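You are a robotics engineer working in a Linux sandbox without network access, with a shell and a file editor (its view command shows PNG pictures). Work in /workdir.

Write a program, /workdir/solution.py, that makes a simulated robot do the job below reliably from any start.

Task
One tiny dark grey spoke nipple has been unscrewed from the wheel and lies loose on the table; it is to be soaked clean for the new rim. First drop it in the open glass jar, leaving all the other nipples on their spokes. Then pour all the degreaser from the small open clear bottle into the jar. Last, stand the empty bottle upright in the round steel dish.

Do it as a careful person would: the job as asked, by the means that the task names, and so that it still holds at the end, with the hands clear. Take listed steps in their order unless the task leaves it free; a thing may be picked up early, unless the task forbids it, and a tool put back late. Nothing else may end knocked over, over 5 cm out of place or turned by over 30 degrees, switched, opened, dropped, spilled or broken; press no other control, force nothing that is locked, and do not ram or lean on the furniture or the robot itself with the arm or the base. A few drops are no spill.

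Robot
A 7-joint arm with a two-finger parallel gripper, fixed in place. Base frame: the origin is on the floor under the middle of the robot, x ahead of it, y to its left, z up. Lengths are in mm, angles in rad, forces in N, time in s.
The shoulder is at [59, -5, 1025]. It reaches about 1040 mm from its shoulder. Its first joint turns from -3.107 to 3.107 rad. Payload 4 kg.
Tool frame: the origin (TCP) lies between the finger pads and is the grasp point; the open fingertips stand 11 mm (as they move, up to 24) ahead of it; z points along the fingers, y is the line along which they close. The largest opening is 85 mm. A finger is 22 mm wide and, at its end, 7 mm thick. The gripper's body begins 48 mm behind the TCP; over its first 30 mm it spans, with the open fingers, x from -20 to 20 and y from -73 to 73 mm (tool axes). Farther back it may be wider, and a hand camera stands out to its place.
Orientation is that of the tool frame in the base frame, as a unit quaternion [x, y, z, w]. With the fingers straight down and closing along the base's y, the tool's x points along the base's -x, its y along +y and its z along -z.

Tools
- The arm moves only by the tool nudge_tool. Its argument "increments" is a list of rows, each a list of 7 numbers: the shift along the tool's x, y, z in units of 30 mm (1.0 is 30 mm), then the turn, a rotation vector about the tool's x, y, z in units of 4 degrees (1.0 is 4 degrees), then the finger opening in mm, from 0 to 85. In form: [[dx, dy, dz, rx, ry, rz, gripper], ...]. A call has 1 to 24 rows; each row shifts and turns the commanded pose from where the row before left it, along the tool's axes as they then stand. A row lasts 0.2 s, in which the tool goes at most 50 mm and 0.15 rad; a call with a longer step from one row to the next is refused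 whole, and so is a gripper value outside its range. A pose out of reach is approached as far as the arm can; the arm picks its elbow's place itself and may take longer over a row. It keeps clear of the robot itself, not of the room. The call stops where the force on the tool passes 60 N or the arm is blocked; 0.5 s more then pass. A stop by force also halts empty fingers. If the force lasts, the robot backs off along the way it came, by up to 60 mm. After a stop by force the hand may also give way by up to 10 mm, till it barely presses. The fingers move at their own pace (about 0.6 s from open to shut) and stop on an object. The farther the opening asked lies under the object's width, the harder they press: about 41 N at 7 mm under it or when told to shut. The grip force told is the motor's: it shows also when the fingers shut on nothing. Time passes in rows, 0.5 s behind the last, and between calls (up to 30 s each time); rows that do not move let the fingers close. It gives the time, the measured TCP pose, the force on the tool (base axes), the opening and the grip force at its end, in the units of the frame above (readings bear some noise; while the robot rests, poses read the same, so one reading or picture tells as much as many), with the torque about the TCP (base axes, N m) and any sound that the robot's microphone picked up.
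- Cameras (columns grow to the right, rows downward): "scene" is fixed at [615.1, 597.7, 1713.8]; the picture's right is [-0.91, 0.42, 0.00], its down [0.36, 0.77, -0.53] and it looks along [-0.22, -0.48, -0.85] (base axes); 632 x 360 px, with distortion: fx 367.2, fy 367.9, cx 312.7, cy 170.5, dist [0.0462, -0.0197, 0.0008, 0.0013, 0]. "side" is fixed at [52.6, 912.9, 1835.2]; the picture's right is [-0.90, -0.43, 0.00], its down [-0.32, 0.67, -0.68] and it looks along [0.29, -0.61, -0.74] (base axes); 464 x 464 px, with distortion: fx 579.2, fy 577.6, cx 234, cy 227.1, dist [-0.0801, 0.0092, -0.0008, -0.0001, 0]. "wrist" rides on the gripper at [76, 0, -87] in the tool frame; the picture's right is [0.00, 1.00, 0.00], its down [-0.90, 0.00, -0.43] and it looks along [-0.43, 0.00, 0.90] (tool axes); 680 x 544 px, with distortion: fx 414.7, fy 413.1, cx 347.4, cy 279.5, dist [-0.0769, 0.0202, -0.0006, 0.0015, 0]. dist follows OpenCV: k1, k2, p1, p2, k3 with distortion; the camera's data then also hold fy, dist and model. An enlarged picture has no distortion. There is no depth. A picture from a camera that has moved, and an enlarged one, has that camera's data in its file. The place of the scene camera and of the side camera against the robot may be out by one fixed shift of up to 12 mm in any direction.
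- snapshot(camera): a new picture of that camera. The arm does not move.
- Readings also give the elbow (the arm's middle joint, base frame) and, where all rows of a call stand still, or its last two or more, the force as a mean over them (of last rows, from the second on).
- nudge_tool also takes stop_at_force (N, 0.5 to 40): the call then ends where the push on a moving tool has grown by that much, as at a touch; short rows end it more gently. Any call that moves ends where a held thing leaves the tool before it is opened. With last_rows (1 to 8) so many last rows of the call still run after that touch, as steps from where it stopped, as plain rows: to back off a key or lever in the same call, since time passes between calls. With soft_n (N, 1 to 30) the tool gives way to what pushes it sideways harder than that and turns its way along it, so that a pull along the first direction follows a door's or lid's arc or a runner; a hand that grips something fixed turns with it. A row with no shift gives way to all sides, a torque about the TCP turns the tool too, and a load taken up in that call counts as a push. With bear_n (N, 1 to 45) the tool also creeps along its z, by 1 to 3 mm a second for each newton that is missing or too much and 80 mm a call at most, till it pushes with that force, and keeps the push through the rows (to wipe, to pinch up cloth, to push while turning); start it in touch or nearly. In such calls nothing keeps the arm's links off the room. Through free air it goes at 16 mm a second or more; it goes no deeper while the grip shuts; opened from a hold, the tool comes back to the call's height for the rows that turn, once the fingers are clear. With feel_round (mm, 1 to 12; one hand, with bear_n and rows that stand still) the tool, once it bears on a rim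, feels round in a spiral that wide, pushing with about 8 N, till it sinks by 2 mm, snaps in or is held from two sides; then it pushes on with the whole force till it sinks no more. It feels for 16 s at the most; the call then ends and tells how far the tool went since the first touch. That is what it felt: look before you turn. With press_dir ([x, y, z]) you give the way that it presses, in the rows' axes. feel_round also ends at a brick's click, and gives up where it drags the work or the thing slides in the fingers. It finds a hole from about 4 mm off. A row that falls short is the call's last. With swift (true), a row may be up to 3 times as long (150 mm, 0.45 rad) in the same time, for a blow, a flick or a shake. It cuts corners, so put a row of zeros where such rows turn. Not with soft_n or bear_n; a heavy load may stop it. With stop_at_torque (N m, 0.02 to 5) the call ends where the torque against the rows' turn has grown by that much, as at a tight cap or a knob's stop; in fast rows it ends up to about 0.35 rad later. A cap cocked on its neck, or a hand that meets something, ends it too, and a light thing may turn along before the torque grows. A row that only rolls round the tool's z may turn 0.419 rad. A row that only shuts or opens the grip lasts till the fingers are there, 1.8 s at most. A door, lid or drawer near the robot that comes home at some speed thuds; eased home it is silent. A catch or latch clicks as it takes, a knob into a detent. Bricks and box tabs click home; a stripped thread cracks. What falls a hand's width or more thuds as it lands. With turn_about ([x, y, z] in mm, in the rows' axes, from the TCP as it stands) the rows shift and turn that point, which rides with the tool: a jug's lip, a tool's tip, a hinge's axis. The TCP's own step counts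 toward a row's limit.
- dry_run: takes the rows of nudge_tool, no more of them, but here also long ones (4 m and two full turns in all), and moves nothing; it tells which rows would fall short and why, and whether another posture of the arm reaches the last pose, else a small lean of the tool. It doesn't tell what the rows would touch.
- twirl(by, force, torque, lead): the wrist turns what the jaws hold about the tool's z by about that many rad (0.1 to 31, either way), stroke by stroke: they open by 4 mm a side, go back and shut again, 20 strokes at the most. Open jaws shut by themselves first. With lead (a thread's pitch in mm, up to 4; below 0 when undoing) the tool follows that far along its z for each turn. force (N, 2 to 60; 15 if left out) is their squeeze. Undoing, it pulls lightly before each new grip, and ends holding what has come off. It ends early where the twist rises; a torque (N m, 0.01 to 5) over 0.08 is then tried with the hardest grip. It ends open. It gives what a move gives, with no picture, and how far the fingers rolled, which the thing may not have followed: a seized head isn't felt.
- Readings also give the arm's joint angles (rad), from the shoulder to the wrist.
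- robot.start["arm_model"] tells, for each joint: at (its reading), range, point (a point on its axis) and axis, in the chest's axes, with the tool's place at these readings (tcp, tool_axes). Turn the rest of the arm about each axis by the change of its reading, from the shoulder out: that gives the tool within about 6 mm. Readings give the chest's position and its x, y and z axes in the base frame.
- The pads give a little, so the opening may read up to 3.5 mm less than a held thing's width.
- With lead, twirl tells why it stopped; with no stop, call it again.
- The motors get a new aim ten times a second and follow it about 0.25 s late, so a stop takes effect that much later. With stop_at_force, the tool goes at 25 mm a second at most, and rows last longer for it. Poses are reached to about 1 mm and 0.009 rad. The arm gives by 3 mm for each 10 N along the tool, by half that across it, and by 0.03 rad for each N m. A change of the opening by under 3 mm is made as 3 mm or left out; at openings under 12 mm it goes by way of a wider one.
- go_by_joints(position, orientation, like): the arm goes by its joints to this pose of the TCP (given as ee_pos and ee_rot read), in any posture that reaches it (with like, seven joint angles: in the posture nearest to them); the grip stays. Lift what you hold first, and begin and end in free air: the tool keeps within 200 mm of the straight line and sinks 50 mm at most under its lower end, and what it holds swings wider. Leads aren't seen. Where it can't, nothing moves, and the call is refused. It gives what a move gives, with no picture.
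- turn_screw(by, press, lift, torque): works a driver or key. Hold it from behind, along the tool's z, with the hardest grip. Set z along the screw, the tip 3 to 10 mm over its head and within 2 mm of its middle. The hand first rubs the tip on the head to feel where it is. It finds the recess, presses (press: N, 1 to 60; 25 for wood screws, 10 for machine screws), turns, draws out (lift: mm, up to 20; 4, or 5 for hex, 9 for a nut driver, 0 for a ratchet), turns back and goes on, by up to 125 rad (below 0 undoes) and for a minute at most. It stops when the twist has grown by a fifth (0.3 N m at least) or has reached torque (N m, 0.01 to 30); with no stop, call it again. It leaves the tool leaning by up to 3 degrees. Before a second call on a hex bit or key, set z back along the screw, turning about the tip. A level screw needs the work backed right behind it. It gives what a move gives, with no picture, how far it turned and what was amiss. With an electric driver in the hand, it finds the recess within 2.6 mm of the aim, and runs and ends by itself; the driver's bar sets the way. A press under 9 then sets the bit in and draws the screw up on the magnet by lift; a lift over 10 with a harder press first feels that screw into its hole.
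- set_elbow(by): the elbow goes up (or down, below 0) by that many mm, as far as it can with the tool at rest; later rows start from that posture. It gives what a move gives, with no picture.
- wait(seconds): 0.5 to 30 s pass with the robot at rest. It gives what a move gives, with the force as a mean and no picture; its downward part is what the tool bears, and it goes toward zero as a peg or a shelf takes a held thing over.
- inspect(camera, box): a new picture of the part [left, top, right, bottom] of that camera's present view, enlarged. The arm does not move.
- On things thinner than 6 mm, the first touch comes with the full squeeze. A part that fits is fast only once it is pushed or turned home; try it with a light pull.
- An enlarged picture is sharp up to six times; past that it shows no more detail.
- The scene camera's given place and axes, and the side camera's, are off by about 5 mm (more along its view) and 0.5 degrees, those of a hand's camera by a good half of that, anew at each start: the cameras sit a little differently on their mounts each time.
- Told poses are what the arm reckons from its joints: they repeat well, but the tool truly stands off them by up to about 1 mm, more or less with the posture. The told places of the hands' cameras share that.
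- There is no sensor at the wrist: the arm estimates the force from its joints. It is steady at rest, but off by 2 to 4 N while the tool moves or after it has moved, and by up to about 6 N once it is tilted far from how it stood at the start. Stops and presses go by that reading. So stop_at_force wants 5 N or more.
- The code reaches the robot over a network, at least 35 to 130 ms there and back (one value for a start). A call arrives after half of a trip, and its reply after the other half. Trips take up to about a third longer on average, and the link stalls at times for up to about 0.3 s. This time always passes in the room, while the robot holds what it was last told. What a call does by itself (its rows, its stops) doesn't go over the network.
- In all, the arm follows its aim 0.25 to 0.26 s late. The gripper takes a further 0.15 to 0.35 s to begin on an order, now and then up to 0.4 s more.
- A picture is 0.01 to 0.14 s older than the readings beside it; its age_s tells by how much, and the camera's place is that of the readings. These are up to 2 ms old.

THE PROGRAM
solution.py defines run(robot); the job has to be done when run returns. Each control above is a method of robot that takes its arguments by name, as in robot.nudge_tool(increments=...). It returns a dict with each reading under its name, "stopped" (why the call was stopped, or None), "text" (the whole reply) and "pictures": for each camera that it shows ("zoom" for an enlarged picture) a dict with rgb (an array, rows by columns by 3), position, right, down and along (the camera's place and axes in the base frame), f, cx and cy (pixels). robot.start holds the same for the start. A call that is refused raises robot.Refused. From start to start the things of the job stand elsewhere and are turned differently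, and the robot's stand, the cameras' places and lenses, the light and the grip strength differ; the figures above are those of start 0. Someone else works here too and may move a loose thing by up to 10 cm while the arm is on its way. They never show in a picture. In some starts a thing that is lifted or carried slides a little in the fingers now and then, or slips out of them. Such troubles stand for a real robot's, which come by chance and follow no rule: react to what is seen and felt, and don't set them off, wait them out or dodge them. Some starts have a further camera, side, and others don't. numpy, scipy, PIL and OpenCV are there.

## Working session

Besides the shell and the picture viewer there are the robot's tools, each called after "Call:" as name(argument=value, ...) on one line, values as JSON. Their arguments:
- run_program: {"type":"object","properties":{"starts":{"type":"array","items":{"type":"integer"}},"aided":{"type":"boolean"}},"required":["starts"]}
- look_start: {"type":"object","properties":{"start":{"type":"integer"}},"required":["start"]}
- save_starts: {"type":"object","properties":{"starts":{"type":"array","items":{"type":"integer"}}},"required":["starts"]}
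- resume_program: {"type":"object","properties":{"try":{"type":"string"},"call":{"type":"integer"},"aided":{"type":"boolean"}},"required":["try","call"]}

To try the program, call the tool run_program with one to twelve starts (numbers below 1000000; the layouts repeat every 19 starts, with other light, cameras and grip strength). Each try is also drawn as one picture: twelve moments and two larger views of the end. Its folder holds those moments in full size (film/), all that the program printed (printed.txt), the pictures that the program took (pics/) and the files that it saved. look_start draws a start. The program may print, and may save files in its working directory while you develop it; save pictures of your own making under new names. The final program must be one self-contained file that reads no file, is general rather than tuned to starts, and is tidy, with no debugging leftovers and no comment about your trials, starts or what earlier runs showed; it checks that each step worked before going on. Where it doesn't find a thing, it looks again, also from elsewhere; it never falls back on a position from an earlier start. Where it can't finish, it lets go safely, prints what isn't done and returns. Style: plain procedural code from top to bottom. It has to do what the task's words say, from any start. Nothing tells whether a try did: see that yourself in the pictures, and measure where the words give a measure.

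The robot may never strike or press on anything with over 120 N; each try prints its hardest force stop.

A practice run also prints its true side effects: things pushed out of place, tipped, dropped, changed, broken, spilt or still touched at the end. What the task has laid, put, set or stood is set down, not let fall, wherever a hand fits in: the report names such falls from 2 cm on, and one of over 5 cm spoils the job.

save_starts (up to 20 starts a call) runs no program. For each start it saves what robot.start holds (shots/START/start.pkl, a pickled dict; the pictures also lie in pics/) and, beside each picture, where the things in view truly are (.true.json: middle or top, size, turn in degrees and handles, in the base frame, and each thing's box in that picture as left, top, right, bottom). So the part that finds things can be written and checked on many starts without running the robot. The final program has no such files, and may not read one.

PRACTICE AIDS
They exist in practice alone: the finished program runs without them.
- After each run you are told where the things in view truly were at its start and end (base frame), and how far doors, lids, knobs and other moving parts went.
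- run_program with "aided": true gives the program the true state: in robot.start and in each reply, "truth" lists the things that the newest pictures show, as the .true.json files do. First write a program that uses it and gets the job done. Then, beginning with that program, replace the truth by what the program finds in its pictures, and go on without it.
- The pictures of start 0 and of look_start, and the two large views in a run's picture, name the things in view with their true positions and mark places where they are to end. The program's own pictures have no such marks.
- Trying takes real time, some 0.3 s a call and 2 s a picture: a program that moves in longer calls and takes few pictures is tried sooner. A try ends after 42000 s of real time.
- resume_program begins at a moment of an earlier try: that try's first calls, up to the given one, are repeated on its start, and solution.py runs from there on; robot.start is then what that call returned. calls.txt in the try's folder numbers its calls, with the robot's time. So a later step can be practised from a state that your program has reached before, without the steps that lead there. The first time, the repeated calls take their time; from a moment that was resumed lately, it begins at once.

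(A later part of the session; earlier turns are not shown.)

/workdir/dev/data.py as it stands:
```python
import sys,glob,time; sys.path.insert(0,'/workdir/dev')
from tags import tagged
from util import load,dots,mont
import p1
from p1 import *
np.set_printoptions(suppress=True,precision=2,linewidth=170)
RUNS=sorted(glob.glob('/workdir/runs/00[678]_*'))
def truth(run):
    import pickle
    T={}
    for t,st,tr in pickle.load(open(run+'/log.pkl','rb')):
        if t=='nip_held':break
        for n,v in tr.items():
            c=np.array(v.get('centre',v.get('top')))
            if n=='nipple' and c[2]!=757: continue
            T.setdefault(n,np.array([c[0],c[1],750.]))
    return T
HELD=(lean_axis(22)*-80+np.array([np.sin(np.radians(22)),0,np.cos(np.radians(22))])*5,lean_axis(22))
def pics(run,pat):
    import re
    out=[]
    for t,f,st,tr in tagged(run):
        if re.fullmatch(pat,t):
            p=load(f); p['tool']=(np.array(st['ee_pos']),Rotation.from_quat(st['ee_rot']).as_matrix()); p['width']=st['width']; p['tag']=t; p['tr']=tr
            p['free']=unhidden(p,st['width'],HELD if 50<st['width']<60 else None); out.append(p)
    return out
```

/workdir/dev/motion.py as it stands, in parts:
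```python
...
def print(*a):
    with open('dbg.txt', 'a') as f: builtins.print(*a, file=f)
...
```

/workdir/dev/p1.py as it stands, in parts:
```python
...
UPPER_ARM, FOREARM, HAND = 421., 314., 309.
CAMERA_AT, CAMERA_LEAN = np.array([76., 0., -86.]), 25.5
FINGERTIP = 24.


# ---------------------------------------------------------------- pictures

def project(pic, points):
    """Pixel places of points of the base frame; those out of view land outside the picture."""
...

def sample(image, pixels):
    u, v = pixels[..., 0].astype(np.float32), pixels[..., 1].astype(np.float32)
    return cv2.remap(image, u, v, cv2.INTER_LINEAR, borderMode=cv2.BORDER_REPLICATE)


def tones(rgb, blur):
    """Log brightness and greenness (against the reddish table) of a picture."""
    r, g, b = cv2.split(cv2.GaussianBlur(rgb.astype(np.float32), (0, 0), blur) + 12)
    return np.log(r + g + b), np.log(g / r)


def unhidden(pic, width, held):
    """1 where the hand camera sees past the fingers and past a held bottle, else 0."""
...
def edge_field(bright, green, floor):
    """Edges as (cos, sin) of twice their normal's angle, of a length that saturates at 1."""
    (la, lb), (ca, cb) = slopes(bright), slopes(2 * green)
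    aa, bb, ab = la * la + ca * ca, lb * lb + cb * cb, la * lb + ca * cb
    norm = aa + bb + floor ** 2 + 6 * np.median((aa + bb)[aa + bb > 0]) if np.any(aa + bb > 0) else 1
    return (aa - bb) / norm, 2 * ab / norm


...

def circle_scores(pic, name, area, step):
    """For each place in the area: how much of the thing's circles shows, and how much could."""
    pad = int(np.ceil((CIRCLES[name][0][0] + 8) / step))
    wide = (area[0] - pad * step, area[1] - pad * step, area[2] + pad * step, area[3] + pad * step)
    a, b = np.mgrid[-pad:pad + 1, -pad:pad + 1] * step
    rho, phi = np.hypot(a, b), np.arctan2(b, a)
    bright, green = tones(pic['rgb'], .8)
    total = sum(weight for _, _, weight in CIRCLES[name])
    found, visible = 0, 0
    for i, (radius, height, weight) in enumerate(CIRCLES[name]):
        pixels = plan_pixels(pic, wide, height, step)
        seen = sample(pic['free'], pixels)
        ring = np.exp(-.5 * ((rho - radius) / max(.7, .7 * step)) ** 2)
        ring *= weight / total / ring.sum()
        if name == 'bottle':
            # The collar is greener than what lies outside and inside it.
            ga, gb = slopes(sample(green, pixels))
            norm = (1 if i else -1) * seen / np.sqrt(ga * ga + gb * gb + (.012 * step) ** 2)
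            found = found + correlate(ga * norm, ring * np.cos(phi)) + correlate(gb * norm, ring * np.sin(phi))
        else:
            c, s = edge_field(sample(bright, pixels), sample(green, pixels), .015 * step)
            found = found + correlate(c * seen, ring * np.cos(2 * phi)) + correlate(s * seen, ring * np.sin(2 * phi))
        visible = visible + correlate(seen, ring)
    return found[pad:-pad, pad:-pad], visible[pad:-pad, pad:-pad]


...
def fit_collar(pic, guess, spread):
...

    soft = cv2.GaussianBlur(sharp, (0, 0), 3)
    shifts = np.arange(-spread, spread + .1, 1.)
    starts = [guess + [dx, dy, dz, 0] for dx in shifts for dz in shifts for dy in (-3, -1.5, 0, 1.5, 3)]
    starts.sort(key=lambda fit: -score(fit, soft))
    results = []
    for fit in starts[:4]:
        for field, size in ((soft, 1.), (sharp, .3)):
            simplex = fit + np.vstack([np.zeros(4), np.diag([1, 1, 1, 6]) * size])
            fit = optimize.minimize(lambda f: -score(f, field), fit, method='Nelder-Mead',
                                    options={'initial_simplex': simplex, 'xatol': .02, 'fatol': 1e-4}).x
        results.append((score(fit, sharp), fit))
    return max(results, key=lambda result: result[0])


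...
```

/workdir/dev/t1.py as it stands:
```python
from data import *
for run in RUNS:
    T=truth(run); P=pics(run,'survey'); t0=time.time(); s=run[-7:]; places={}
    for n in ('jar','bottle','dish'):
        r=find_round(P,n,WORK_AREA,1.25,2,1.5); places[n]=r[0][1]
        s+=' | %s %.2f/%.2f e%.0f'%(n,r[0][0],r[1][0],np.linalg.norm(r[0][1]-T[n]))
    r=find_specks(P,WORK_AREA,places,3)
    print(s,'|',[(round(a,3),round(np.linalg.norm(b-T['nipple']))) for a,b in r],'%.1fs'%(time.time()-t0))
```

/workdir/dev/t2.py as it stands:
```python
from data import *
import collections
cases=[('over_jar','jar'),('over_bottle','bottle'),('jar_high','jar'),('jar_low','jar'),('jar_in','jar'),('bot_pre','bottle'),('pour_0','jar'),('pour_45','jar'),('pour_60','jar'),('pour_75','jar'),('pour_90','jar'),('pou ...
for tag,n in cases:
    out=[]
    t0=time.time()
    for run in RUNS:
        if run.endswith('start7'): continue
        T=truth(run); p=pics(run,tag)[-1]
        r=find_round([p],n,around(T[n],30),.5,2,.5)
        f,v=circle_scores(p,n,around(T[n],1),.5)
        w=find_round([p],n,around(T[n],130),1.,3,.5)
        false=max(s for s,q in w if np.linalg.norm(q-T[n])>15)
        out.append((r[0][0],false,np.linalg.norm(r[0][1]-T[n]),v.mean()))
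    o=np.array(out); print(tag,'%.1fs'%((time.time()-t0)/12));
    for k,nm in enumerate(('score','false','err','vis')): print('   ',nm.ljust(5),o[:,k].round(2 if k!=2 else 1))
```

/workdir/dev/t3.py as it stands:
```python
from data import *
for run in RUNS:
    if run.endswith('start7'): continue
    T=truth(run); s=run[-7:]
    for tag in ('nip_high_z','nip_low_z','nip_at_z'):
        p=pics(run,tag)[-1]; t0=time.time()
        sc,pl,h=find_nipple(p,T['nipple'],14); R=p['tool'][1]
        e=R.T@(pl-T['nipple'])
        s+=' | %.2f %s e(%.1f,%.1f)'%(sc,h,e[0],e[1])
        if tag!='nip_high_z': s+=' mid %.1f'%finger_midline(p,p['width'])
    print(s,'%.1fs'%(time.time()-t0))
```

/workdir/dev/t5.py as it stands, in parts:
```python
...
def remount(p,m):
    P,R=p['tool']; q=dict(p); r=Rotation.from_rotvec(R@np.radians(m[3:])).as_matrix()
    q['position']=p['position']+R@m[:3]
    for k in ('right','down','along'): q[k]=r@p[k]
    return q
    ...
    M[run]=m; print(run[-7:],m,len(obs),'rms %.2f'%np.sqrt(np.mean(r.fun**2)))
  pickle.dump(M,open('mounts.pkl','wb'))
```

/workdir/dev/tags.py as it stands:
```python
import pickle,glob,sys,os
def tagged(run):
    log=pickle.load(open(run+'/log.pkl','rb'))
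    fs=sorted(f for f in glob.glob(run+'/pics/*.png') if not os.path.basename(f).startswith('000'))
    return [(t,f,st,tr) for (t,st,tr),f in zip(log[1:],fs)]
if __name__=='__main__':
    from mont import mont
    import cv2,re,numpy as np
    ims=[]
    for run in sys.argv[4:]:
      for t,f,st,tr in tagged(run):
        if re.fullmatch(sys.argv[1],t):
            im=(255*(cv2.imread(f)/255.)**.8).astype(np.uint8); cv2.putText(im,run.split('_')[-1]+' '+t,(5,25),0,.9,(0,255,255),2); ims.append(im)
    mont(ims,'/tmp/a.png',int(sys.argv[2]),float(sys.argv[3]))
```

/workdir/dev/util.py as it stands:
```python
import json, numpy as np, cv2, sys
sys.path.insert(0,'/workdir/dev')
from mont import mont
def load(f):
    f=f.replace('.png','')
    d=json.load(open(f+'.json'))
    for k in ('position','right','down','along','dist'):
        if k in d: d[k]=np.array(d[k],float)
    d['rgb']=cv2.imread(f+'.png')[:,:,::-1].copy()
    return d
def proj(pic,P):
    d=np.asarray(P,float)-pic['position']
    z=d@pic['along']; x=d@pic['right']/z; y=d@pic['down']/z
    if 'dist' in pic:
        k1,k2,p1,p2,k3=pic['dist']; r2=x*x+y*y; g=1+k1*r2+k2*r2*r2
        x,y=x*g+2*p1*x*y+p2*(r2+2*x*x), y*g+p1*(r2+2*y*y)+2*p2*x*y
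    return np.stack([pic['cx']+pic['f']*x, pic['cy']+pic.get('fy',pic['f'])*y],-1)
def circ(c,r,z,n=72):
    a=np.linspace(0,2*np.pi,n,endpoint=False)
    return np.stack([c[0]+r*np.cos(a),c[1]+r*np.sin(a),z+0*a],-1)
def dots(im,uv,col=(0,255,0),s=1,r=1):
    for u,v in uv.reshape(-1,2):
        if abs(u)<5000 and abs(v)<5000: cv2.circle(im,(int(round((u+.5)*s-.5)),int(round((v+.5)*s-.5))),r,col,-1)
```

View /tmp/a.png

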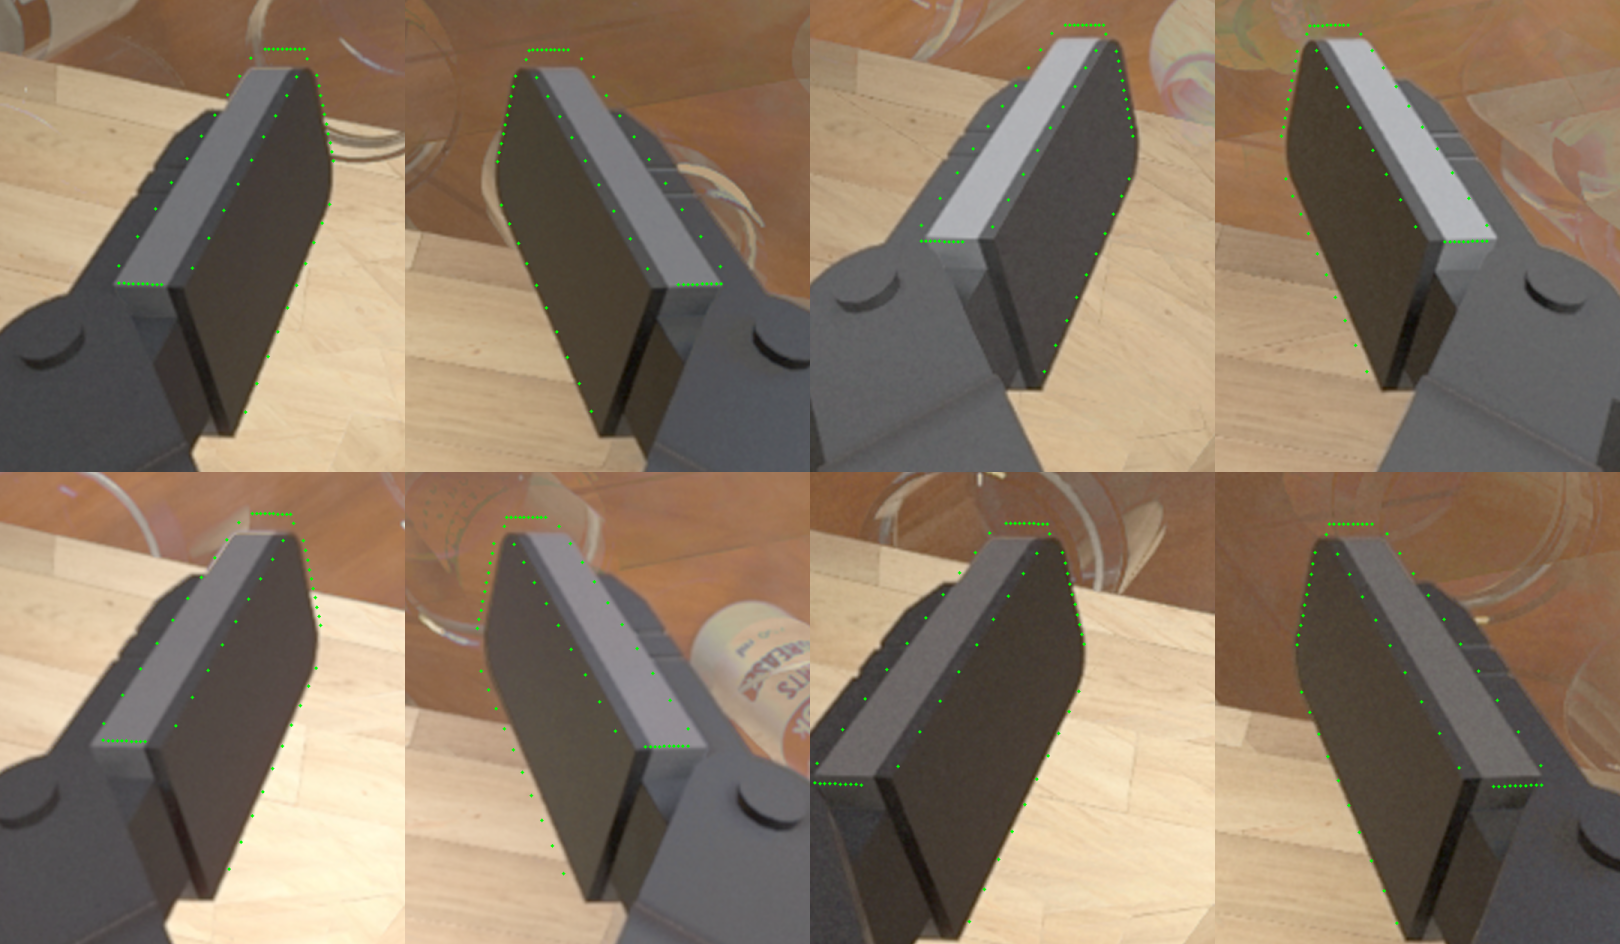

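```bash
cd /workdir/dev && cat > t7.py <<'E'
from data import *
from t5 import remount
import pickle
M=pickle.load(open('mounts.pkl','rb'))
def lines(g):
    yi,yp,yo,zt,zc,zb,xb=g; xt=11
    L=[((xb,yi,zb+3),(xb,yi,zt-5)),((-7,yi,zt),(7,yi,zt)),((xt,yi+1,zc),(xt,yo-1,zc)),((xt,yo,zb+2),(xt,yo,zc-2)),((xt,yp,zb+2),(xt,yp,zc-2)),((xt,yp,zb),(xt,yo-1,zb))]
    return np.array([np.linspace(a,b,10)*[1,s,1] for a,b in L for s in (-1,1)])
def fields(P):
    f=np.mean([np.dstack(edge_field(*tones(p['rgb'],.8),.04)) for p in P],0)
    return f
def score(p,f,pts):
    px=project(p,p['tool'][0]+pts@p['tool'][1].T)
    d=px[...,-1,:]-px[...,0,:]; a=np.arctan2(d[...,0],-d[...,1])  # normal angle from row axis
    a=np.arctan2(d[...,1],-d[...,0])
    v=sample(f,px.reshape(-1,px.shape[-2],2)).reshape(px.shape).mean(-2)
    return (v[...,0]*np.cos(2*a)+v[...,1]*np.sin(2*a))
D={}
for run in M:
    P=pics(run,'survey'); f=fields(P); D[run]=(P[0],cv2.GaussianBlur(f,(0,0),2.5),cv2.GaussianBlur(f,(0,0),1))
g=np.array([42.7,44.7,50,11,9,-26.5,-11.])
sh={}
def nm(f,x,s): return optimize.minimize(f,x,method='Nelder-Mead',options={'initial_simplex':x+np.vstack([np.zeros(len(x)),np.eye(len(x))*s]),'xatol':.01,'fatol':1e-5}).x
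for it in range(4):
    for run,(p,soft,sharp) in D.items():
        q=remount(p,np.r_[0,0,0,M[run][3:]])
        x=sh.get(run,M[run][:3])
        x=nm(lambda x:-score(q,soft,lines(g)-x).mean(),x,1); sh[run]=nm(lambda x:-score(q,sharp,lines(g)-x).mean(),x,.3)
    Q={run:remount(D[run][0],np.r_[0,0,0,M[run][3:]]) for run in D}
    e=np.array([sh[r]-M[r][:3] for r in D]); b=np.median(e,0); print('bias',b,'sd',e.std(0))
    for k in (1,2): g=nm(lambda g:-sum(score(Q[r],D[r][k],lines(g)-(sh[r]-b)).mean() for r in D),g,.5)
    print(g, np.mean([score(Q[r],D[r][2],lines(g)-(sh[r]-b)) for r in D],0))
print(e)
E
python3 t7.py
```

```text
bias [ 0.97 -0.06 -0.75] sd [0.38 0.27 0.62]
[ 42.65  44.06  49.07  10.92   7.6  -26.44 -10.88] [0.9  0.86 0.86 0.82 0.78 0.72 0.75 0.71 0.76 0.78 0.67 0.71]
bias [ 0.04 -0.02 -0.01] sd [0.37 0.28 0.62]
[ 42.64  44.03  49.05  10.93   7.53 -26.46 -10.92] [0.91 0.86 0.86 0.82 0.79 0.73 0.75 0.71 0.78 0.78 0.66 0.72]
bias [ 0.01 -0.02  0.02] sd [0.37 0.27 0.62]
[ 42.7   44.03  49.04  11.05   7.51 -26.48 -11.05] [0.91 0.86 0.86 0.81 0.79 0.73 0.75 0.71 0.77 0.78 0.66 0.72]
bias [-0.   -0.02 -0.  ] sd [0.37 0.28 0.61]
[ 42.76  44.03  49.04  11.18   7.51 -26.48 -11.18] [0.91 0.86 0.86 0.81 0.79 0.73 0.75 0.71 0.78 0.78 0.66 0.72]
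[[ 0.4   0.24 -0.05]
 [-0.01 -0.7  -0.27]
 [-0.98 -0.38  1.5 ]
 [ 0.02  0.08 -0.81]
 [-0.17 -0.01  0.56]
 [ 0.47 -0.09 -0.5 ]
 [ 0.19 -0.3   0.05]
 [ 0.    0.19  0.47]
 [-0.14  0.01 -0.17]
 [ 0.32 -0.03 -0.31]
 [-0.18 -0.51  0.28]
 [-0.24  0.01  0.8 ]]
```

```bash
cd /workdir/dev && python3 - <<'E'
s=open('p1.py').read()
s=s.replace('''FINGERTIP = 24.
''','''FINGERTIP = 24.
OPEN_FINGER = [((-11, 42.6, -23), (-11, 42.6, 6)), ((-7, 42.6, 11), (7, 42.6, 11)),       # edges, in the tool frame
               ((11, 43.6, 7.5), (11, 48, 7.5)), ((11, 44, -26.5), (11, 48, -26.5)),
               ((11, 44, -24), (11, 44, 5)), ((11, 49, -24), (11, 49, 5))]
''')
s=s.replace('''def circle_scores(''','''def polish(score, start, steps):
    """Climb from `start` to the nearest top of a score."""
    simplex = start + np.vstack([np.zeros(len(start)), np.diag(steps)])
    return optimize.minimize(lambda x: -score(x), start, method='Nelder-Mead',
                             options={'initial_simplex': simplex, 'xatol': .02, 'fatol': 1e-4}).x


def camera_shift(pics):
    """How far the hand camera sits off its told place (tool axes), from pictures of the open fingers."""
    p, R = pics[0]['tool']
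    edges = np.array([np.linspace(a, b, 8) * [1, side, 1] for a, b in OPEN_FINGER for side in (-1, 1)])
    field = np.mean([np.dstack(edge_field(*tones(pic['rgb'], .8), .04)) for pic in pics], axis=0)

    def score(shifts, field):
        pixels = project(pics[0], p + (edges - np.reshape(shifts, (-1, 1, 1, 3))) @ R.T)
        run = pixels[:, :, -1] - pixels[:, :, 0]
        angle = 2 * np.arctan2(run[..., 1], -run[..., 0])
        seen = sample(field, pixels.reshape(len(pixels), -1, 2)).reshape(pixels.shape).mean(2)
        return np.mean(seen[..., 0] * np.cos(angle) + seen[..., 1] * np.sin(angle), axis=1)

    soft, sharp = cv2.GaussianBlur(field, (0, 0), 2.5), cv2.GaussianBlur(field, (0, 0), 1)
    shifts = np.mgrid[-12:12.1, -10:10.1, -18:18.1:1.5].reshape(3, -1).T
    fits = [polish(lambda s: score(s, sharp)[0], polish(lambda s: score(s, soft)[0], start, [.7] * 3), [.3] * 3)
            for start in shifts[np.argsort(-score(shifts, soft))[:5]]]
    return max(((score(fit, sharp)[0], fit) for fit in fits), key=lambda result: result[0])


def circle_scores(''')
s=s.replace('''            simplex = fit + np.vstack([np.zeros(4), np.diag([1, 1, 1, 6]) * size])
            fit = optimize.minimize(lambda f: -score(f, field), fit, method='Nelder-Mead',
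                                    options={'initial_simplex': simplex, 'xatol': .02, 'fatol': 1e-4}).x
''','''            fit = polish(lambda f: score(f, field), fit, np.array([1, 1, 1, 6]) * size)
''')
open('p1.py','w').write(s)
E
cat > t8.py <<'E'
from data import *
import pickle
M=pickle.load(open('mounts.pkl','rb')); C={}
for run in RUNS:
    P=pics(run,'survey'); t0=time.time(); s,x=camera_shift(P); C[run]=x; t=time.time()-t0
    print(run[-7:],'%.2f'%s,x,x-M.get(run,np.zeros(6))[:3],'%.1fs'%t,'single',[(round(a,2),round(float(np.linalg.norm(b-x)),1)) for a,b in [camera_shift([p]) for p in P[::2]]])
pickle.dump(C,open('shifts.pkl','wb'))
for i in range(20):
    st=pickle.load(open(f'/workdir/shots/{i}/start.pkl','rb')); p=dict(st['pictures']['wrist']); p['tool']=(np.array(st['ee_pos']),Rotation.from_quat(st['ee_rot']).as_matrix())
    for k in ('position','right','down','along'): p[k]=np.array(p[k])
    s,x=camera_shift([p]); print(i,'%.2f'%s,x,end=';')
E
python3 t8.py
```

```text
_start1 0.81 [ 1.03 -0.78  0.19] [-0.18  0.9  -0.52] 0.3s single [(np.float64(0.81), 0.0), (np.float64(0.78), 0.5), (np.float64(0.82), 1.2)]
_start0 0.81 [-0.52  0.89 -3.84] [-0.26  0.18 -0.42] 0.2s single [(np.float64(0.83), 0.0), (np.float64(0.82), 0.5), (np.float64(0.79), 1.2)]
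_start2 0.81 [-1.03  0.81  0.43] [-1.48  0.46  1.24] 0.2s single [(np.float64(0.83), 0.1), (np.float64(0.82), 0.6), (np.float64(0.81), 0.6)]
_start3 0.72 [-4.48  4.01  7.52] [-0.19  0.64 -0.83] 0.2s single [(np.float64(0.73), 0.1), (np.float64(0.73), 0.5), (np.float64(0.72), 0.4)]
_start5 0.76 [ 0.8  -3.54  0.21] [-0.19  0.1   0.78] 0.2s single [(np.float64(0.79), 0.0), (np.float64(0.79), 0.6), (np.float64(0.72), 0.5)]
start11 0.78 [-0.3  -1.87 -0.34] [ 0.27 -1.23 -0.48] 0.2s single [(np.float64(0.78), 0.0), (np.float64(0.76), 0.3), (np.float64(0.74), 0.8)]
start12 0.77 [ 2.76 -5.06 -0.95] [ 0.57 -1.07  0.57] 0.2s single [(np.float64(0.76), 0.0), (np.float64(0.82), 0.3), (np.float64(0.8), 0.6)]
start13 0.81 [-0.88 -0.57 -4.95] [-0.01  0.62  0.75] 0.2s single [(np.float64(0.81), 0.0), (np.float64(0.84), 0.3), (np.float64(0.83), 0.8)]
_start4 0.73 [-2.35  0.74 -0.57] [0.27 0.86 0.29] 0.2s single [(np.float64(0.75), 0.0), (np.float64(0.67), 0.6), (np.float64(0.68), 1.1)]
_start6 0.73 [-1.89 -2.23 -1.97] [ 0.06 -0.37 -0.35] 0.2s single [(np.float64(0.75), 0.0), (np.float64(0.75), 0.7), (np.float64(0.75), 1.9)]
_start7 0.76 [ 0.89 -1.22 -2.58] [ 0.89 -1.22 -2.58] 0.2s single [(np.float64(0.74), 0.0), (np.float64(0.76), 0.4), (np.float64(0.78), 0.8)]
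_start8 0.74 [ 1.41  0.53 -0.88] [-0.13 -0.62  0.4 ] 0.2s single [(np.float64(0.74), 0.1), (np.float64(0.71), 0.3), (np.float64(0.78), 0.6)]
_start9 0.72 [-0.35 -0.34  3.17] [-0.33 -0.47  0.77] 0.2s single [(np.float64(0.72), 0.1), (np.float64(0.73), 0.3), (np.float64(0.76), 0.7)]
0 0.78 [-1.55  1.29 -4.07];1 0.76 [0.55 0.25 0.63];2 0.75 [-0.55  1.53  0.94];3 0.69 [-5.19  3.81  7.75];4 0.64 [-2.79  1.74 -0.3 ];5 0.70 [ 0.11 -3.97  0.07];6 0.71 [-2.6  -3.29 -1.65];7 0.70 [ 0.23  0.04 -2.51];8 0.72 [ 2.13  0.88 -0.56];9 0.67 [-1.18  0.2   3.21];10 0.72 [-1.67  3.65  0.29];11 0.72 [ 0.02 -1.06 -0.5 ];12 0.75 [ 3.45 -4.85 -1.02];13 0.70 [-1.19 -1.33 -4.88];14 0.76 [-0.99  4.48  1.65];15 0.74 [ 0.38  3.09 -6.93];16 0.74 [-0.6  -1.16  2.13];17 0.75 [-1.84 -1.27 -2.07];18 0.74 [-4.04  0.29  1.16];19 0.73 [ 0.36  1.39 -1.13];
```

```bash
cd /workdir/dev && cat > t9.py <<'E'
from data import *
import pickle
run=RUNS[1]
for p in pics(run,'survey|over_.*|nip_at|nip_at_z|bot_pre|bot_grip|pour_90|dish_high'):
    P,R=p['tool']; print(p['tag'],R.T@(p['position']-P),np.round(R.T@p['along']*100,2),np.round(R.T@p['right']*100,2))
st=pickle.load(open(f'/workdir/shots/0/start.pkl','rb')); p=st['pictures']['wrist']; R=Rotation.from_quat(st['ee_rot']).as_matrix()
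print(R.T@(np.array(p['position'])-st['ee_pos']),R.T@p['along']*100, {k:v for k,v in p.items() if k!='rgb'})
E
python3 t9.py; cat ../runs/007_start0/pics/005*.json; head -c 1500 ../runs/007_start0/calls.txt; ls ../runs/007_start0
```

```text
survey [ 75.81   0.37 -85.77] [-43.01  -0.01  90.28] [ -0.04 100.    -0.  ]
survey [ 75.46   0.23 -85.59] [-43.07   0.    90.25] [  0.13 100.01   0.07]
survey [ 75.21   0.26 -86.09] [-42.88  -0.13  90.35] [  0.1  100.01   0.19]
survey [ 75.24  -0.08 -85.96] [-42.96  -0.06  90.31] [ -0.11 100.     0.01]
survey [ 74.94  -0.49 -85.74] [-42.89   0.01  90.33] [  0.   100.    -0.01]
over_bottle [ 75.67   0.43 -85.22] [-43.05   0.1   90.26] [  0.15 100.    -0.04]
over_jar [ 75.78  -0.36 -85.74] [-42.94  -0.07  90.32] [  0.17 100.     0.17]
nip_at [ 75.66  -0.06 -85.26] [-43.    -0.06  90.29] [ -0.1  100.     0.01]
nip_at_z [ 75.66  -0.06 -85.26] [-43.    -0.06  90.29] [ -0.1  100.01   0.01]
over_bottle [ 75.9    0.48 -85.78] [-42.98   0.11  90.29] [  0.2  100.    -0.03]
bot_pre [ 75.04  -0.11 -86.6 ] [-43.06   0.02  90.26] [  0.06 100.     0.01]
bot_grip [ 74.96  -0.14 -87.23] [-43.01  -0.2   90.28] [  0.   100.01   0.23]
pour_90 [ 76.88  -0.87 -85.71] [-43.17   0.29  90.2 ] [  0.2  100.    -0.23]
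dish_high [ 75.25  -0.7  -85.93] [-43.07  -0.02  90.25] [  0.07 100.     0.05]
[ 76.83  -0.2  -85.55] [-42.97   0.1   90.3 ] {'position': array([ 279.5, -120.1, 1242.6]), 'right': array([-0.,  1.,  0.]), 'down': array([0.9 , 0.  , 0.43]), 'along': array([ 0.43,  0.  , -0.9 ]), 'f': 414.7, 'cx': 347.4, 'cy': 279.5, 'fy': 413.1, 'dist': array([-0.08,  0.02, -0.  ,  0.  ,  0.  ]), 'model': 'radial', 'age_s': 0.025}
{"position": [579.3, -325.8, 1186.2], "right": [-0.5307, -0.8475, -0.0026], "down": [-0.8304, 0.5193, 0.2019], "along": [-0.1698, 0.1093, -0.9794], "f": 414.7, "cx": 347.4, "cy": 279.5, "fy": 413.1, "dist": [-0.0769, 0.0202, -0.0006, 0.0015, 0], "model": "radial", "age_s": 0.031}1 9.1 s go_by_joints
2 9.9 s set_elbow
3 11.1 s nudge_tool
4 11.2 s snapshot
5 13.5 s nudge_tool
6 13.5 s snapshot
7 15.7 s nudge_tool
8 15.7 s snapshot
9 17.9 s nudge_tool
10 17.9 s snapshot
11 20.0 s nudge_tool
12 20.1 s snapshot
13 24.4 s nudge_tool
14 24.5 s snapshot
15 27.2 s nudge_tool
16 27.3 s snapshot
17 29.2 s nudge_tool
18 30.1 s set_elbow
19 30.1 s snapshot
20 30.2 s inspect
21 32.1 s nudge_tool
22 32.2 s snapshot
23 32.2 s inspect
24 34.2 s nudge_tool
25 35.3 s nudge_tool
26 35.4 s snapshot
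27 35.4 s inspect
28 36.7 s nudge_tool
29 38.0 s nudge_tool
30 38.1 s snapshot
31 38.2 s inspect
32 40.3 s nudge_tool
33 42.0 s nudge_tool
34 42.0 s snapshot
35 43.4 s nudge_tool
36 43.5 s snapshot
37 45.0 s nudge_tool
38 46.2 s nudge_tool
39 48.3 s nudge_tool
40 50.2 s nudge_tool
41 50.2 s snapshot
42 50.3 s inspect
43 53.1 s nudge_tool
44 53.1 s snapshot
45 54.0 s set_elbow
46 58.6 s nudge_tool
47 59.7 s set_elbow
48 61.4 s nudge_tool
49 61.5 s snapshot
50 63.5 s nudge_tool
51 63.5 s snapshot
52 64.9 s nudge_tool
53 64.9 s snapshot
54 66.3 s nudge_tool
55 66.3 s snapshot
56 68.5 s nudge_tool
57 68.6 s snapshot
58 72.7 s nudge_tool
59 74.4 s set_elbow
60 74.4 s snapshot
61 78.8 s nudge_tool
62 78.8 s snapshot
63 83.4 s nudge_tool
64 83.5 s snapshot
65 88.1 s nudge_tool
66 88.1 s snapshot
67 92.7 s nudge_tool
68 92.7 s snapshot
69 97.3 s nudge_tool
70 97.4 s snapshot
71 101.9 s nudge_tool
72 102.0 s snapshot
73 106.6 s nudge_tool
74 106.6 s snapshot
75 110.2 s wait
76 110.2 s calls.txt
film
film.png
log.pkl
pics
printed.txt
solution.py
```

```bash
cd /workdir/dev && cat > t9.py <<'E'
from data import *
import pickle
for run in RUNS:
    o=[]
    for p in pics(run,'survey|over_.*|nip_.*|jar_.*'):
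        P,R=p['tool']; o.append([*R.T@(p['position']-P),*(R.T@p['along']*100),*(R.T@p['right']*100)])
    print(run[-7:],np.mean(o,0),np.std(o,0)[:3],pics(run,'survey')[0]['f'])
E
python3 t9.py
```

```text
_start1 [ 76.17   0.44 -85.56 -43.02   0.03  90.27  -0.08 100.    -0.07] [0.32 0.26 0.16] 414.7
_start0 [ 75.57  -0.06 -85.53 -43.    -0.01  90.28   0.03 100.     0.03] [0.25 0.3  0.28] 414.7
_start2 [ 76.48   0.38 -85.69 -42.99   0.01  90.29  -0.11 100.    -0.07] [0.19 0.35 0.26] 414.7
_start3 [ 75.81  -0.13 -85.84 -43.03   0.11  90.27   0.19 100.    -0.03] [0.27 0.28 0.31] 414.7
_start5 [ 76.33  -0.25 -85.89 -43.05   0.02  90.26  -0.06 100.    -0.05] [0.42 0.38 0.21] 414.7
start11 [ 76.46   0.2  -85.99 -43.03   0.09  90.27  -0.02 100.    -0.1 ] [0.19 0.26 0.2 ] 414.7
start12 [ 76.8    0.05 -85.48 -43.06   0.12  90.25   0.06 100.    -0.11] [0.24 0.3  0.21] 414.7
start13 [ 76.26  -0.18 -85.82 -42.98  -0.    90.3    0.01 100.     0.01] [0.38 0.32 0.29] 414.7
_start4 [ 76.27   0.52 -85.65 -43.14   0.02  90.22   0.01 100.    -0.01] [0.27 0.2  0.27] 414.7
_start6 [ 76.11  -0.43 -85.63 -42.97  -0.11  90.29  -0.11 100.     0.07] [0.31 0.25 0.31] 414.7
_start7 [ 76.07   0.34 -85.66 -43.01   0.11  90.28   0.1  100.    -0.07] [0.2  0.22 0.19] 414.7
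_start8 [ 76.63   0.12 -85.85 -42.99   0.05  90.29   0.06 100.    -0.03] [0.17 0.31 0.27] 414.7
_start9 [ 76.12   0.23 -86.   -43.18   0.04  90.2    0.03 100.    -0.03] [0.24 0.26 0.21] 414.7
```

```bash
cd /workdir/dev && python3 - <<'E'
s=open('p1.py').read()
s=s.replace("CAMERA_AT, CAMERA_LEAN = np.array([76., 0., -86.]), 25.5","CAMERA_AT, CAMERA_LEAN = np.array([76.2, 0., -85.7]), 25.47")
s=s.replace('''def sample(image''','''def prepare(pic, shift, width, held):
    """Add the tool's pose and the mask of what is in view to a picture, and correct its camera's place."""
    pic = {key: np.array(value) if isinstance(value, list) else value for key, value in pic.items()}
    c, s = np.cos(np.radians(CAMERA_LEAN)), np.sin(np.radians(CAMERA_LEAN))
    R = np.column_stack([-s * pic['along'] - c * pic['down'], pic['right'], c * pic['along'] - s * pic['down']])
    pic['tool'] = pic['position'] - R @ CAMERA_AT, R
    pic['position'] = pic['position'] + R @ shift
    pic['free'] = unhidden(pic, width, held)
    return pic


def sample(image''')
open('p1.py','w').write(s)
s=open('data.py').read()
s=s[:s.index('def pics')]+'''SH={}
def pics(run,pat,shift=None):
    import re
    if shift is None:
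        if run not in SH: SH[run]=camera_shift(pics(run,'survey',np.zeros(3)))[1]
        shift=SH[run]
    out=[]
    for t,f,st,tr in tagged(run):
        if re.fullmatch(pat,t):
            p=prepare(load(f),shift,st['width'],HELD if 50<st['width']<60 else None); p['width']=st['width']; p['tag']=t; p['tr']=tr; p['st']=st
            out.append(p)
    return out
'''
open('data.py','w').write(s)
E
sed -i "s/,('jar_end','jar')//; s/,('dish_low','dish')//; s/('pour_0','jar'),//" t2.py; python3 t3.py; python3 t2.py; python3 t1.py
```

```text
_start1 | 0.61 None e(1.1,0.6) | 0.59 None e(0.3,0.7) mid 0.1 | 0.40 None e(-0.0,1.0) mid 0.1 0.2s
_start0 | 0.55 None e(0.0,-1.9) | 0.53 None e(-0.6,-0.6) mid 0.1 | 0.46 None e(-0.7,-0.4) mid 0.1 0.3s
_start2 | 0.49 None e(0.9,0.3) | 0.50 None e(0.4,0.4) mid 0.0 | 0.42 None e(0.4,0.4) mid 0.1 0.2s
_start3 | 0.55 None e(-0.4,-1.2) | 0.59 None e(-0.4,-0.1) mid 0.1 | 0.45 None e(-0.6,0.0) mid 0.1 0.2s
_start5 | 0.40 None e(-0.3,0.4) | 0.46 None e(-0.3,0.4) mid 0.1 | 0.42 None e(0.0,0.4) mid 0.1 0.2s
start11 | 0.60 None e(0.8,2.9) | 0.58 None e(0.0,0.8) mid 0.1 | 0.52 None e(-0.1,0.6) mid 0.1 0.2s
start12 | 0.59 None e(-0.6,0.5) | 0.61 None e(0.1,0.1) mid -1.5 | 0.48 None e(0.7,0.2) mid -0.1 0.2s
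start13 | 0.62 None e(0.1,-0.2) | 0.59 None e(0.4,0.2) mid -0.7 | 0.49 None e(0.5,0.2) mid 0.0 0.2s
_start4 | 0.60 None e(-1.8,-0.2) | 0.61 None e(-0.6,0.4) mid 0.1 | 0.56 None e(-0.6,0.4) mid 0.1 0.2s
_start6 | 0.57 None e(-0.2,-0.7) | 0.56 None e(-0.5,-0.7) mid 0.0 | 0.45 None e(-0.7,-0.7) mid 0.0 0.2s
_start8 | 0.53 None e(-0.2,-0.1) | 0.55 None e(0.1,-0.2) mid 0.0 | 0.50 None e(-0.1,-0.3) mid 0.0 0.2s
_start9 | 0.58 None e(-0.3,-0.5) | 0.64 None e(-0.4,0.0) mid -0.2 | 0.51 None e(-0.4,0.0) mid -0.1 0.2s
over_jar 0.5s
    score [0.71 0.79 0.75 0.76 0.65 0.81 0.66 0.82 0.63 0.75 0.6  0.79]
    false [0.19 0.14 0.25 0.2  0.23 0.18 0.39 0.2  0.21 0.11 0.25 0.19]
    err   [1.6 1.6 0.7 0.5 1.1 1.6 1.1 1.8 2.  0.7 0.7 0.5]
    vis   [1. 1. 1. 1. 1. 1. 1. 1. 1. 1. 1. 1.]
over_bottle 0.1s
    score [0.84 0.8  0.86 0.88 0.91 0.84 0.82 0.85 0.87 0.85 0.84 0.87]
    false [0.32 0.25 0.26 0.41 0.28 0.3  0.37 0.28 0.27 0.28 0.27 0.3 ]
    err   [1.5 1.  1.  1.  1.4 1.5 0.5 1.4 1.6 1.  1.1 0. ]
    vis   [1. 1. 1. 1. 1. 1. 1. 1. 1. 1. 1. 1.]
jar_high 0.2s
    score [0.7  0.75 0.73 0.67 0.65 0.75 0.68 0.76 0.65 0.67 0.62 0.72]
    false [0.18 0.11 0.12 0.11 0.09 0.2  0.4  0.1  0.13 0.08 0.13 0.2 ]
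    err   [1.5 0.7 0.5 1.1 1.1 1.5 0.5 1.6 1.5 0.5 0.7 0.7]
    vis   [0.84 0.81 0.83 0.83 0.83 0.82 0.85 0.8  0.81 0.78 0.84 0.84]
jar_low 0.2s
    score [0.67 0.67 0.66 0.58 0.6  0.67 0.65 0.67 0.6  0.59 0.58 0.63]
    false [0.21 0.13 0.14 0.13 0.1  0.11 0.31 0.11 0.17 0.1  0.13 0.16]
    err   [0.5 0.7 0.5 1.1 1.1 1.  0.5 1.1 0.7 0.5 0.7 0.5]
    vis   [0.63 0.62 0.62 0.63 0.64 0.63 0.64 0.62 0.62 0.62 0.63 0.64]
jar_in 0.2s
    score [0.71 0.8  0.75 0.75 0.63 0.81 0.65 0.82 0.64 0.74 0.6  0.78]
    false [0.18 0.15 0.23 0.21 0.24 0.18 0.39 0.2  0.21 0.1  0.24 0.19]
    err   [1.6 1.4 0.7 1.  1.  1.6 0.5 1.1 1.5 1.1 0.7 0.5]
    vis   [1. 1. 1. 1. 1. 1. 1. 1. 1. 1. 1. 1.]
bot_pre 0.1s
    score [0.74 0.78 0.8  0.73 0.8  0.77 0.77 0.77 0.76 0.75 0.78 0.76]
    false [0.51 0.31 0.5  0.41 0.42 0.36 0.51 0.46 0.43 0.4  0.47 0.39]
    err   [1.5 0.7 1.  0.7 0.7 1.  1.1 0.7 2.8 0.7 0.5 1.4]
    vis   [1. 1. 1. 1. 1. 1. 1. 1. 1. 1. 1. 1.]
pour_45 0.2s
    score [0.84 0.85 0.84 0.58 0.77 0.87 0.83 0.87 0.79 0.8  0.8  0.84]
    false [0.19 0.12 0.19 0.15 0.15 0.18 0.22 0.12 0.21 0.11 0.18 0.11]
    err   [1.1 0.7 1.  1.4 0.  1.  0.5 0.7 1.6 1.  0.5 1. ]
    vis   [0.59 0.58 0.57 0.33 0.55 0.57 0.55 0.59 0.51 0.52 0.6  0.55]
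pour_60 0.2s
    score [0.65 0.65 0.65 0.49 0.61 0.66 0.65 0.68 0.59 0.59 0.63 0.6 ]
    false [0.22 0.13 0.19 0.17 0.14 0.22 0.21 0.14 0.21 0.12 0.23 0.11]
    err   [1.1 0.5 1.4 1.4 0.5 1.1 0.5 0.5 1.5 0.7 0.  1.4]
    vis   [0.42 0.42 0.41 0.32 0.42 0.42 0.45 0.43 0.39 0.39 0.44 0.4 ]
pour_75 0.2s
    score [0.45 0.47 0.45 0.35 0.43 0.45 0.46 0.47 0.42 0.43 0.45 0.41]
    false [0.14 0.1  0.14 0.21 0.11 0.27 0.14 0.2  0.12 0.1  0.11 0.19]
    err   [1.1 0.5 1.1 0.7 0.  0.5 0.5 0.5 1.  0.7 0.5 1.4]
    vis   [0.29 0.3  0.28 0.22 0.3  0.29 0.33 0.31 0.27 0.28 0.31 0.28]
pour_90 0.2s
    score [0.34 0.33 0.32 0.25 0.33 0.34 0.36 0.35 0.3  0.31 0.35 0.31]
    false [0.18 0.13 0.15 0.19 0.11 0.21 0.15 0.23 0.1  0.1  0.11 0.24]
    err   [1.  0.7 1.4 1.1 0.5 1.  0.5 0.5 1.1 0.5 0.5 1.4]
    vis   [0.24 0.24 0.23 0.17 0.24 0.23 0.27 0.25 0.21 0.23 0.25 0.22]
pour_105 0.2s
    score [0.37 0.36 0.35 0.27 0.35 0.37 0.4  0.34 0.32 0.34 0.37 0.34]
    false [0.16 0.13 0.14 0.28 0.19 0.2  0.17 0.23 0.17 0.13 0.17 0.24]
    err   [1.  1.1 1.4 1.1 1.  1.5 0.5 1.  1.6 0.5 0.5 2.2]
    vis   [0.24 0.25 0.23 0.19 0.25 0.24 0.27 0.24 0.22 0.23 0.26 0.23]
pour_120 0.2s
    score [0.43 0.4  0.4  0.31 0.37 0.39 0.43 0.43 0.35 0.41 0.39 0.33]
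    false [0.11 0.15 0.17 0.26 0.24 0.21 0.21 0.26 0.17 0.1  0.2  0.25]
    err   [1.  1.1 1.1 2.1 1.1 1.5 1.  1.  1.4 0.7 1.5 3.2]
    vis   [0.29 0.28 0.27 0.21 0.28 0.27 0.32 0.29 0.25 0.26 0.29 0.26]
pour_135 0.2s
    score [0.37 0.33 0.39 0.18 0.32 0.28 0.28 0.35 0.3  0.23 0.36 0.28]
    false [0.18 0.15 0.24 0.26 0.26 0.22 0.28 0.25 0.32 0.17 0.2  0.21]
    err   [1.5 3.6 5.7 5.  6.3 7.5 1.4 4.6 0.7 5.4 4.5 6. ]
    vis   [0.33 0.31 0.32 0.23 0.32 0.33 0.31 0.34 0.3  0.29 0.32 0.3 ]
dish_high 0.3s
    score [0.   0.62 0.67 0.59 0.5  0.61 0.67 0.67 0.57 0.57 0.54 0.61]
    false [0.08 0.13 0.13 0.15 0.12 0.14 0.15 0.15 0.11 0.11 0.11 0.14]
    err   [37.8  3.   1.   3.   1.1  3.2  1.1  2.5  4.3  1.1  1.   0.7]
    vis   [-0.    0.87  0.86  0.88  0.76  0.83  0.78  0.82  0.85  0.77  0.9   0.82]
_start1 | jar 0.66/0.22 e3 | bottle 0.76/0.21 e3 | dish 0.68/0.21 e3 | [(0.188, 3), (0.091, 269), (0.074, 490)] 4.0s
_start0 | jar 0.72/0.20 e4 | bottle 0.75/0.19 e2 | dish 0.68/0.20 e3 | [(0.207, 5), (0.083, 214), (0.073, 628)] 4.0s
_start2 | jar 0.66/0.26 e4 | bottle 0.48/0.22 e1 | dish 0.73/0.22 e2 | [(0.211, 2), (0.098, 424), (0.093, 803)] 4.0s
_start3 | jar 0.67/0.23 e2 | bottle 0.74/0.19 e1 | dish 0.66/0.19 e2 | [(0.21, 3), (0.102, 412), (0.092, 442)] 4.0s
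_start5 | jar 0.62/0.19 e2 | bottle 0.77/0.22 e1 | dish 0.62/0.19 e0 | [(0.173, 1), (0.114, 385), (0.102, 454)] 4.1s
start11 | jar 0.69/0.22 e4 | bottle 0.59/0.21 e4 | dish 0.63/0.21 e4 | [(0.186, 3), (0.066, 437), (0.052, 394)] 3.9s
start12 | jar 0.65/0.20 e1 | bottle 0.73/0.20 e1 | dish 0.69/0.20 e2 | [(0.16, 1), (0.063, 342), (0.046, 409)] 3.8s
start13 | jar 0.66/0.20 e2 | bottle 0.68/0.23 e1 | dish 0.73/0.22 e1 | [(0.163, 2), (0.058, 379), (0.042, 323)] 3.7s
_start4 | jar 0.60/0.19 e3 | bottle 0.51/0.21 e3 | dish 0.67/0.22 e3 | [(0.224, 4), (0.115, 225), (0.069, 288)] 3.8s
_start6 | jar 0.68/0.21 e1 | bottle 0.51/0.20 e1 | dish 0.61/0.19 e0 | [(0.18, 0), (0.097, 283), (0.086, 422)] 4.0s
_start7 | jar 0.63/0.21 e2 | bottle 0.82/0.18 e1 | dish 0.68/0.23 e3 | [(0.222, 1), (0.119, 381), (0.085, 603)] 3.9s
_start8 | jar 0.58/0.25 e6 | bottle 0.56/0.21 e1 | dish 0.67/0.19 e1 | [(0.235, 1), (0.093, 432), (0.079, 358)] 3.9s
_start9 | jar 0.65/0.21 e1 | bottle 0.64/0.21 e1 | dish 0.66/0.21 e0 | [(0.231, 0), (0.052, 417), (0.05, 291)] 4.1s
```

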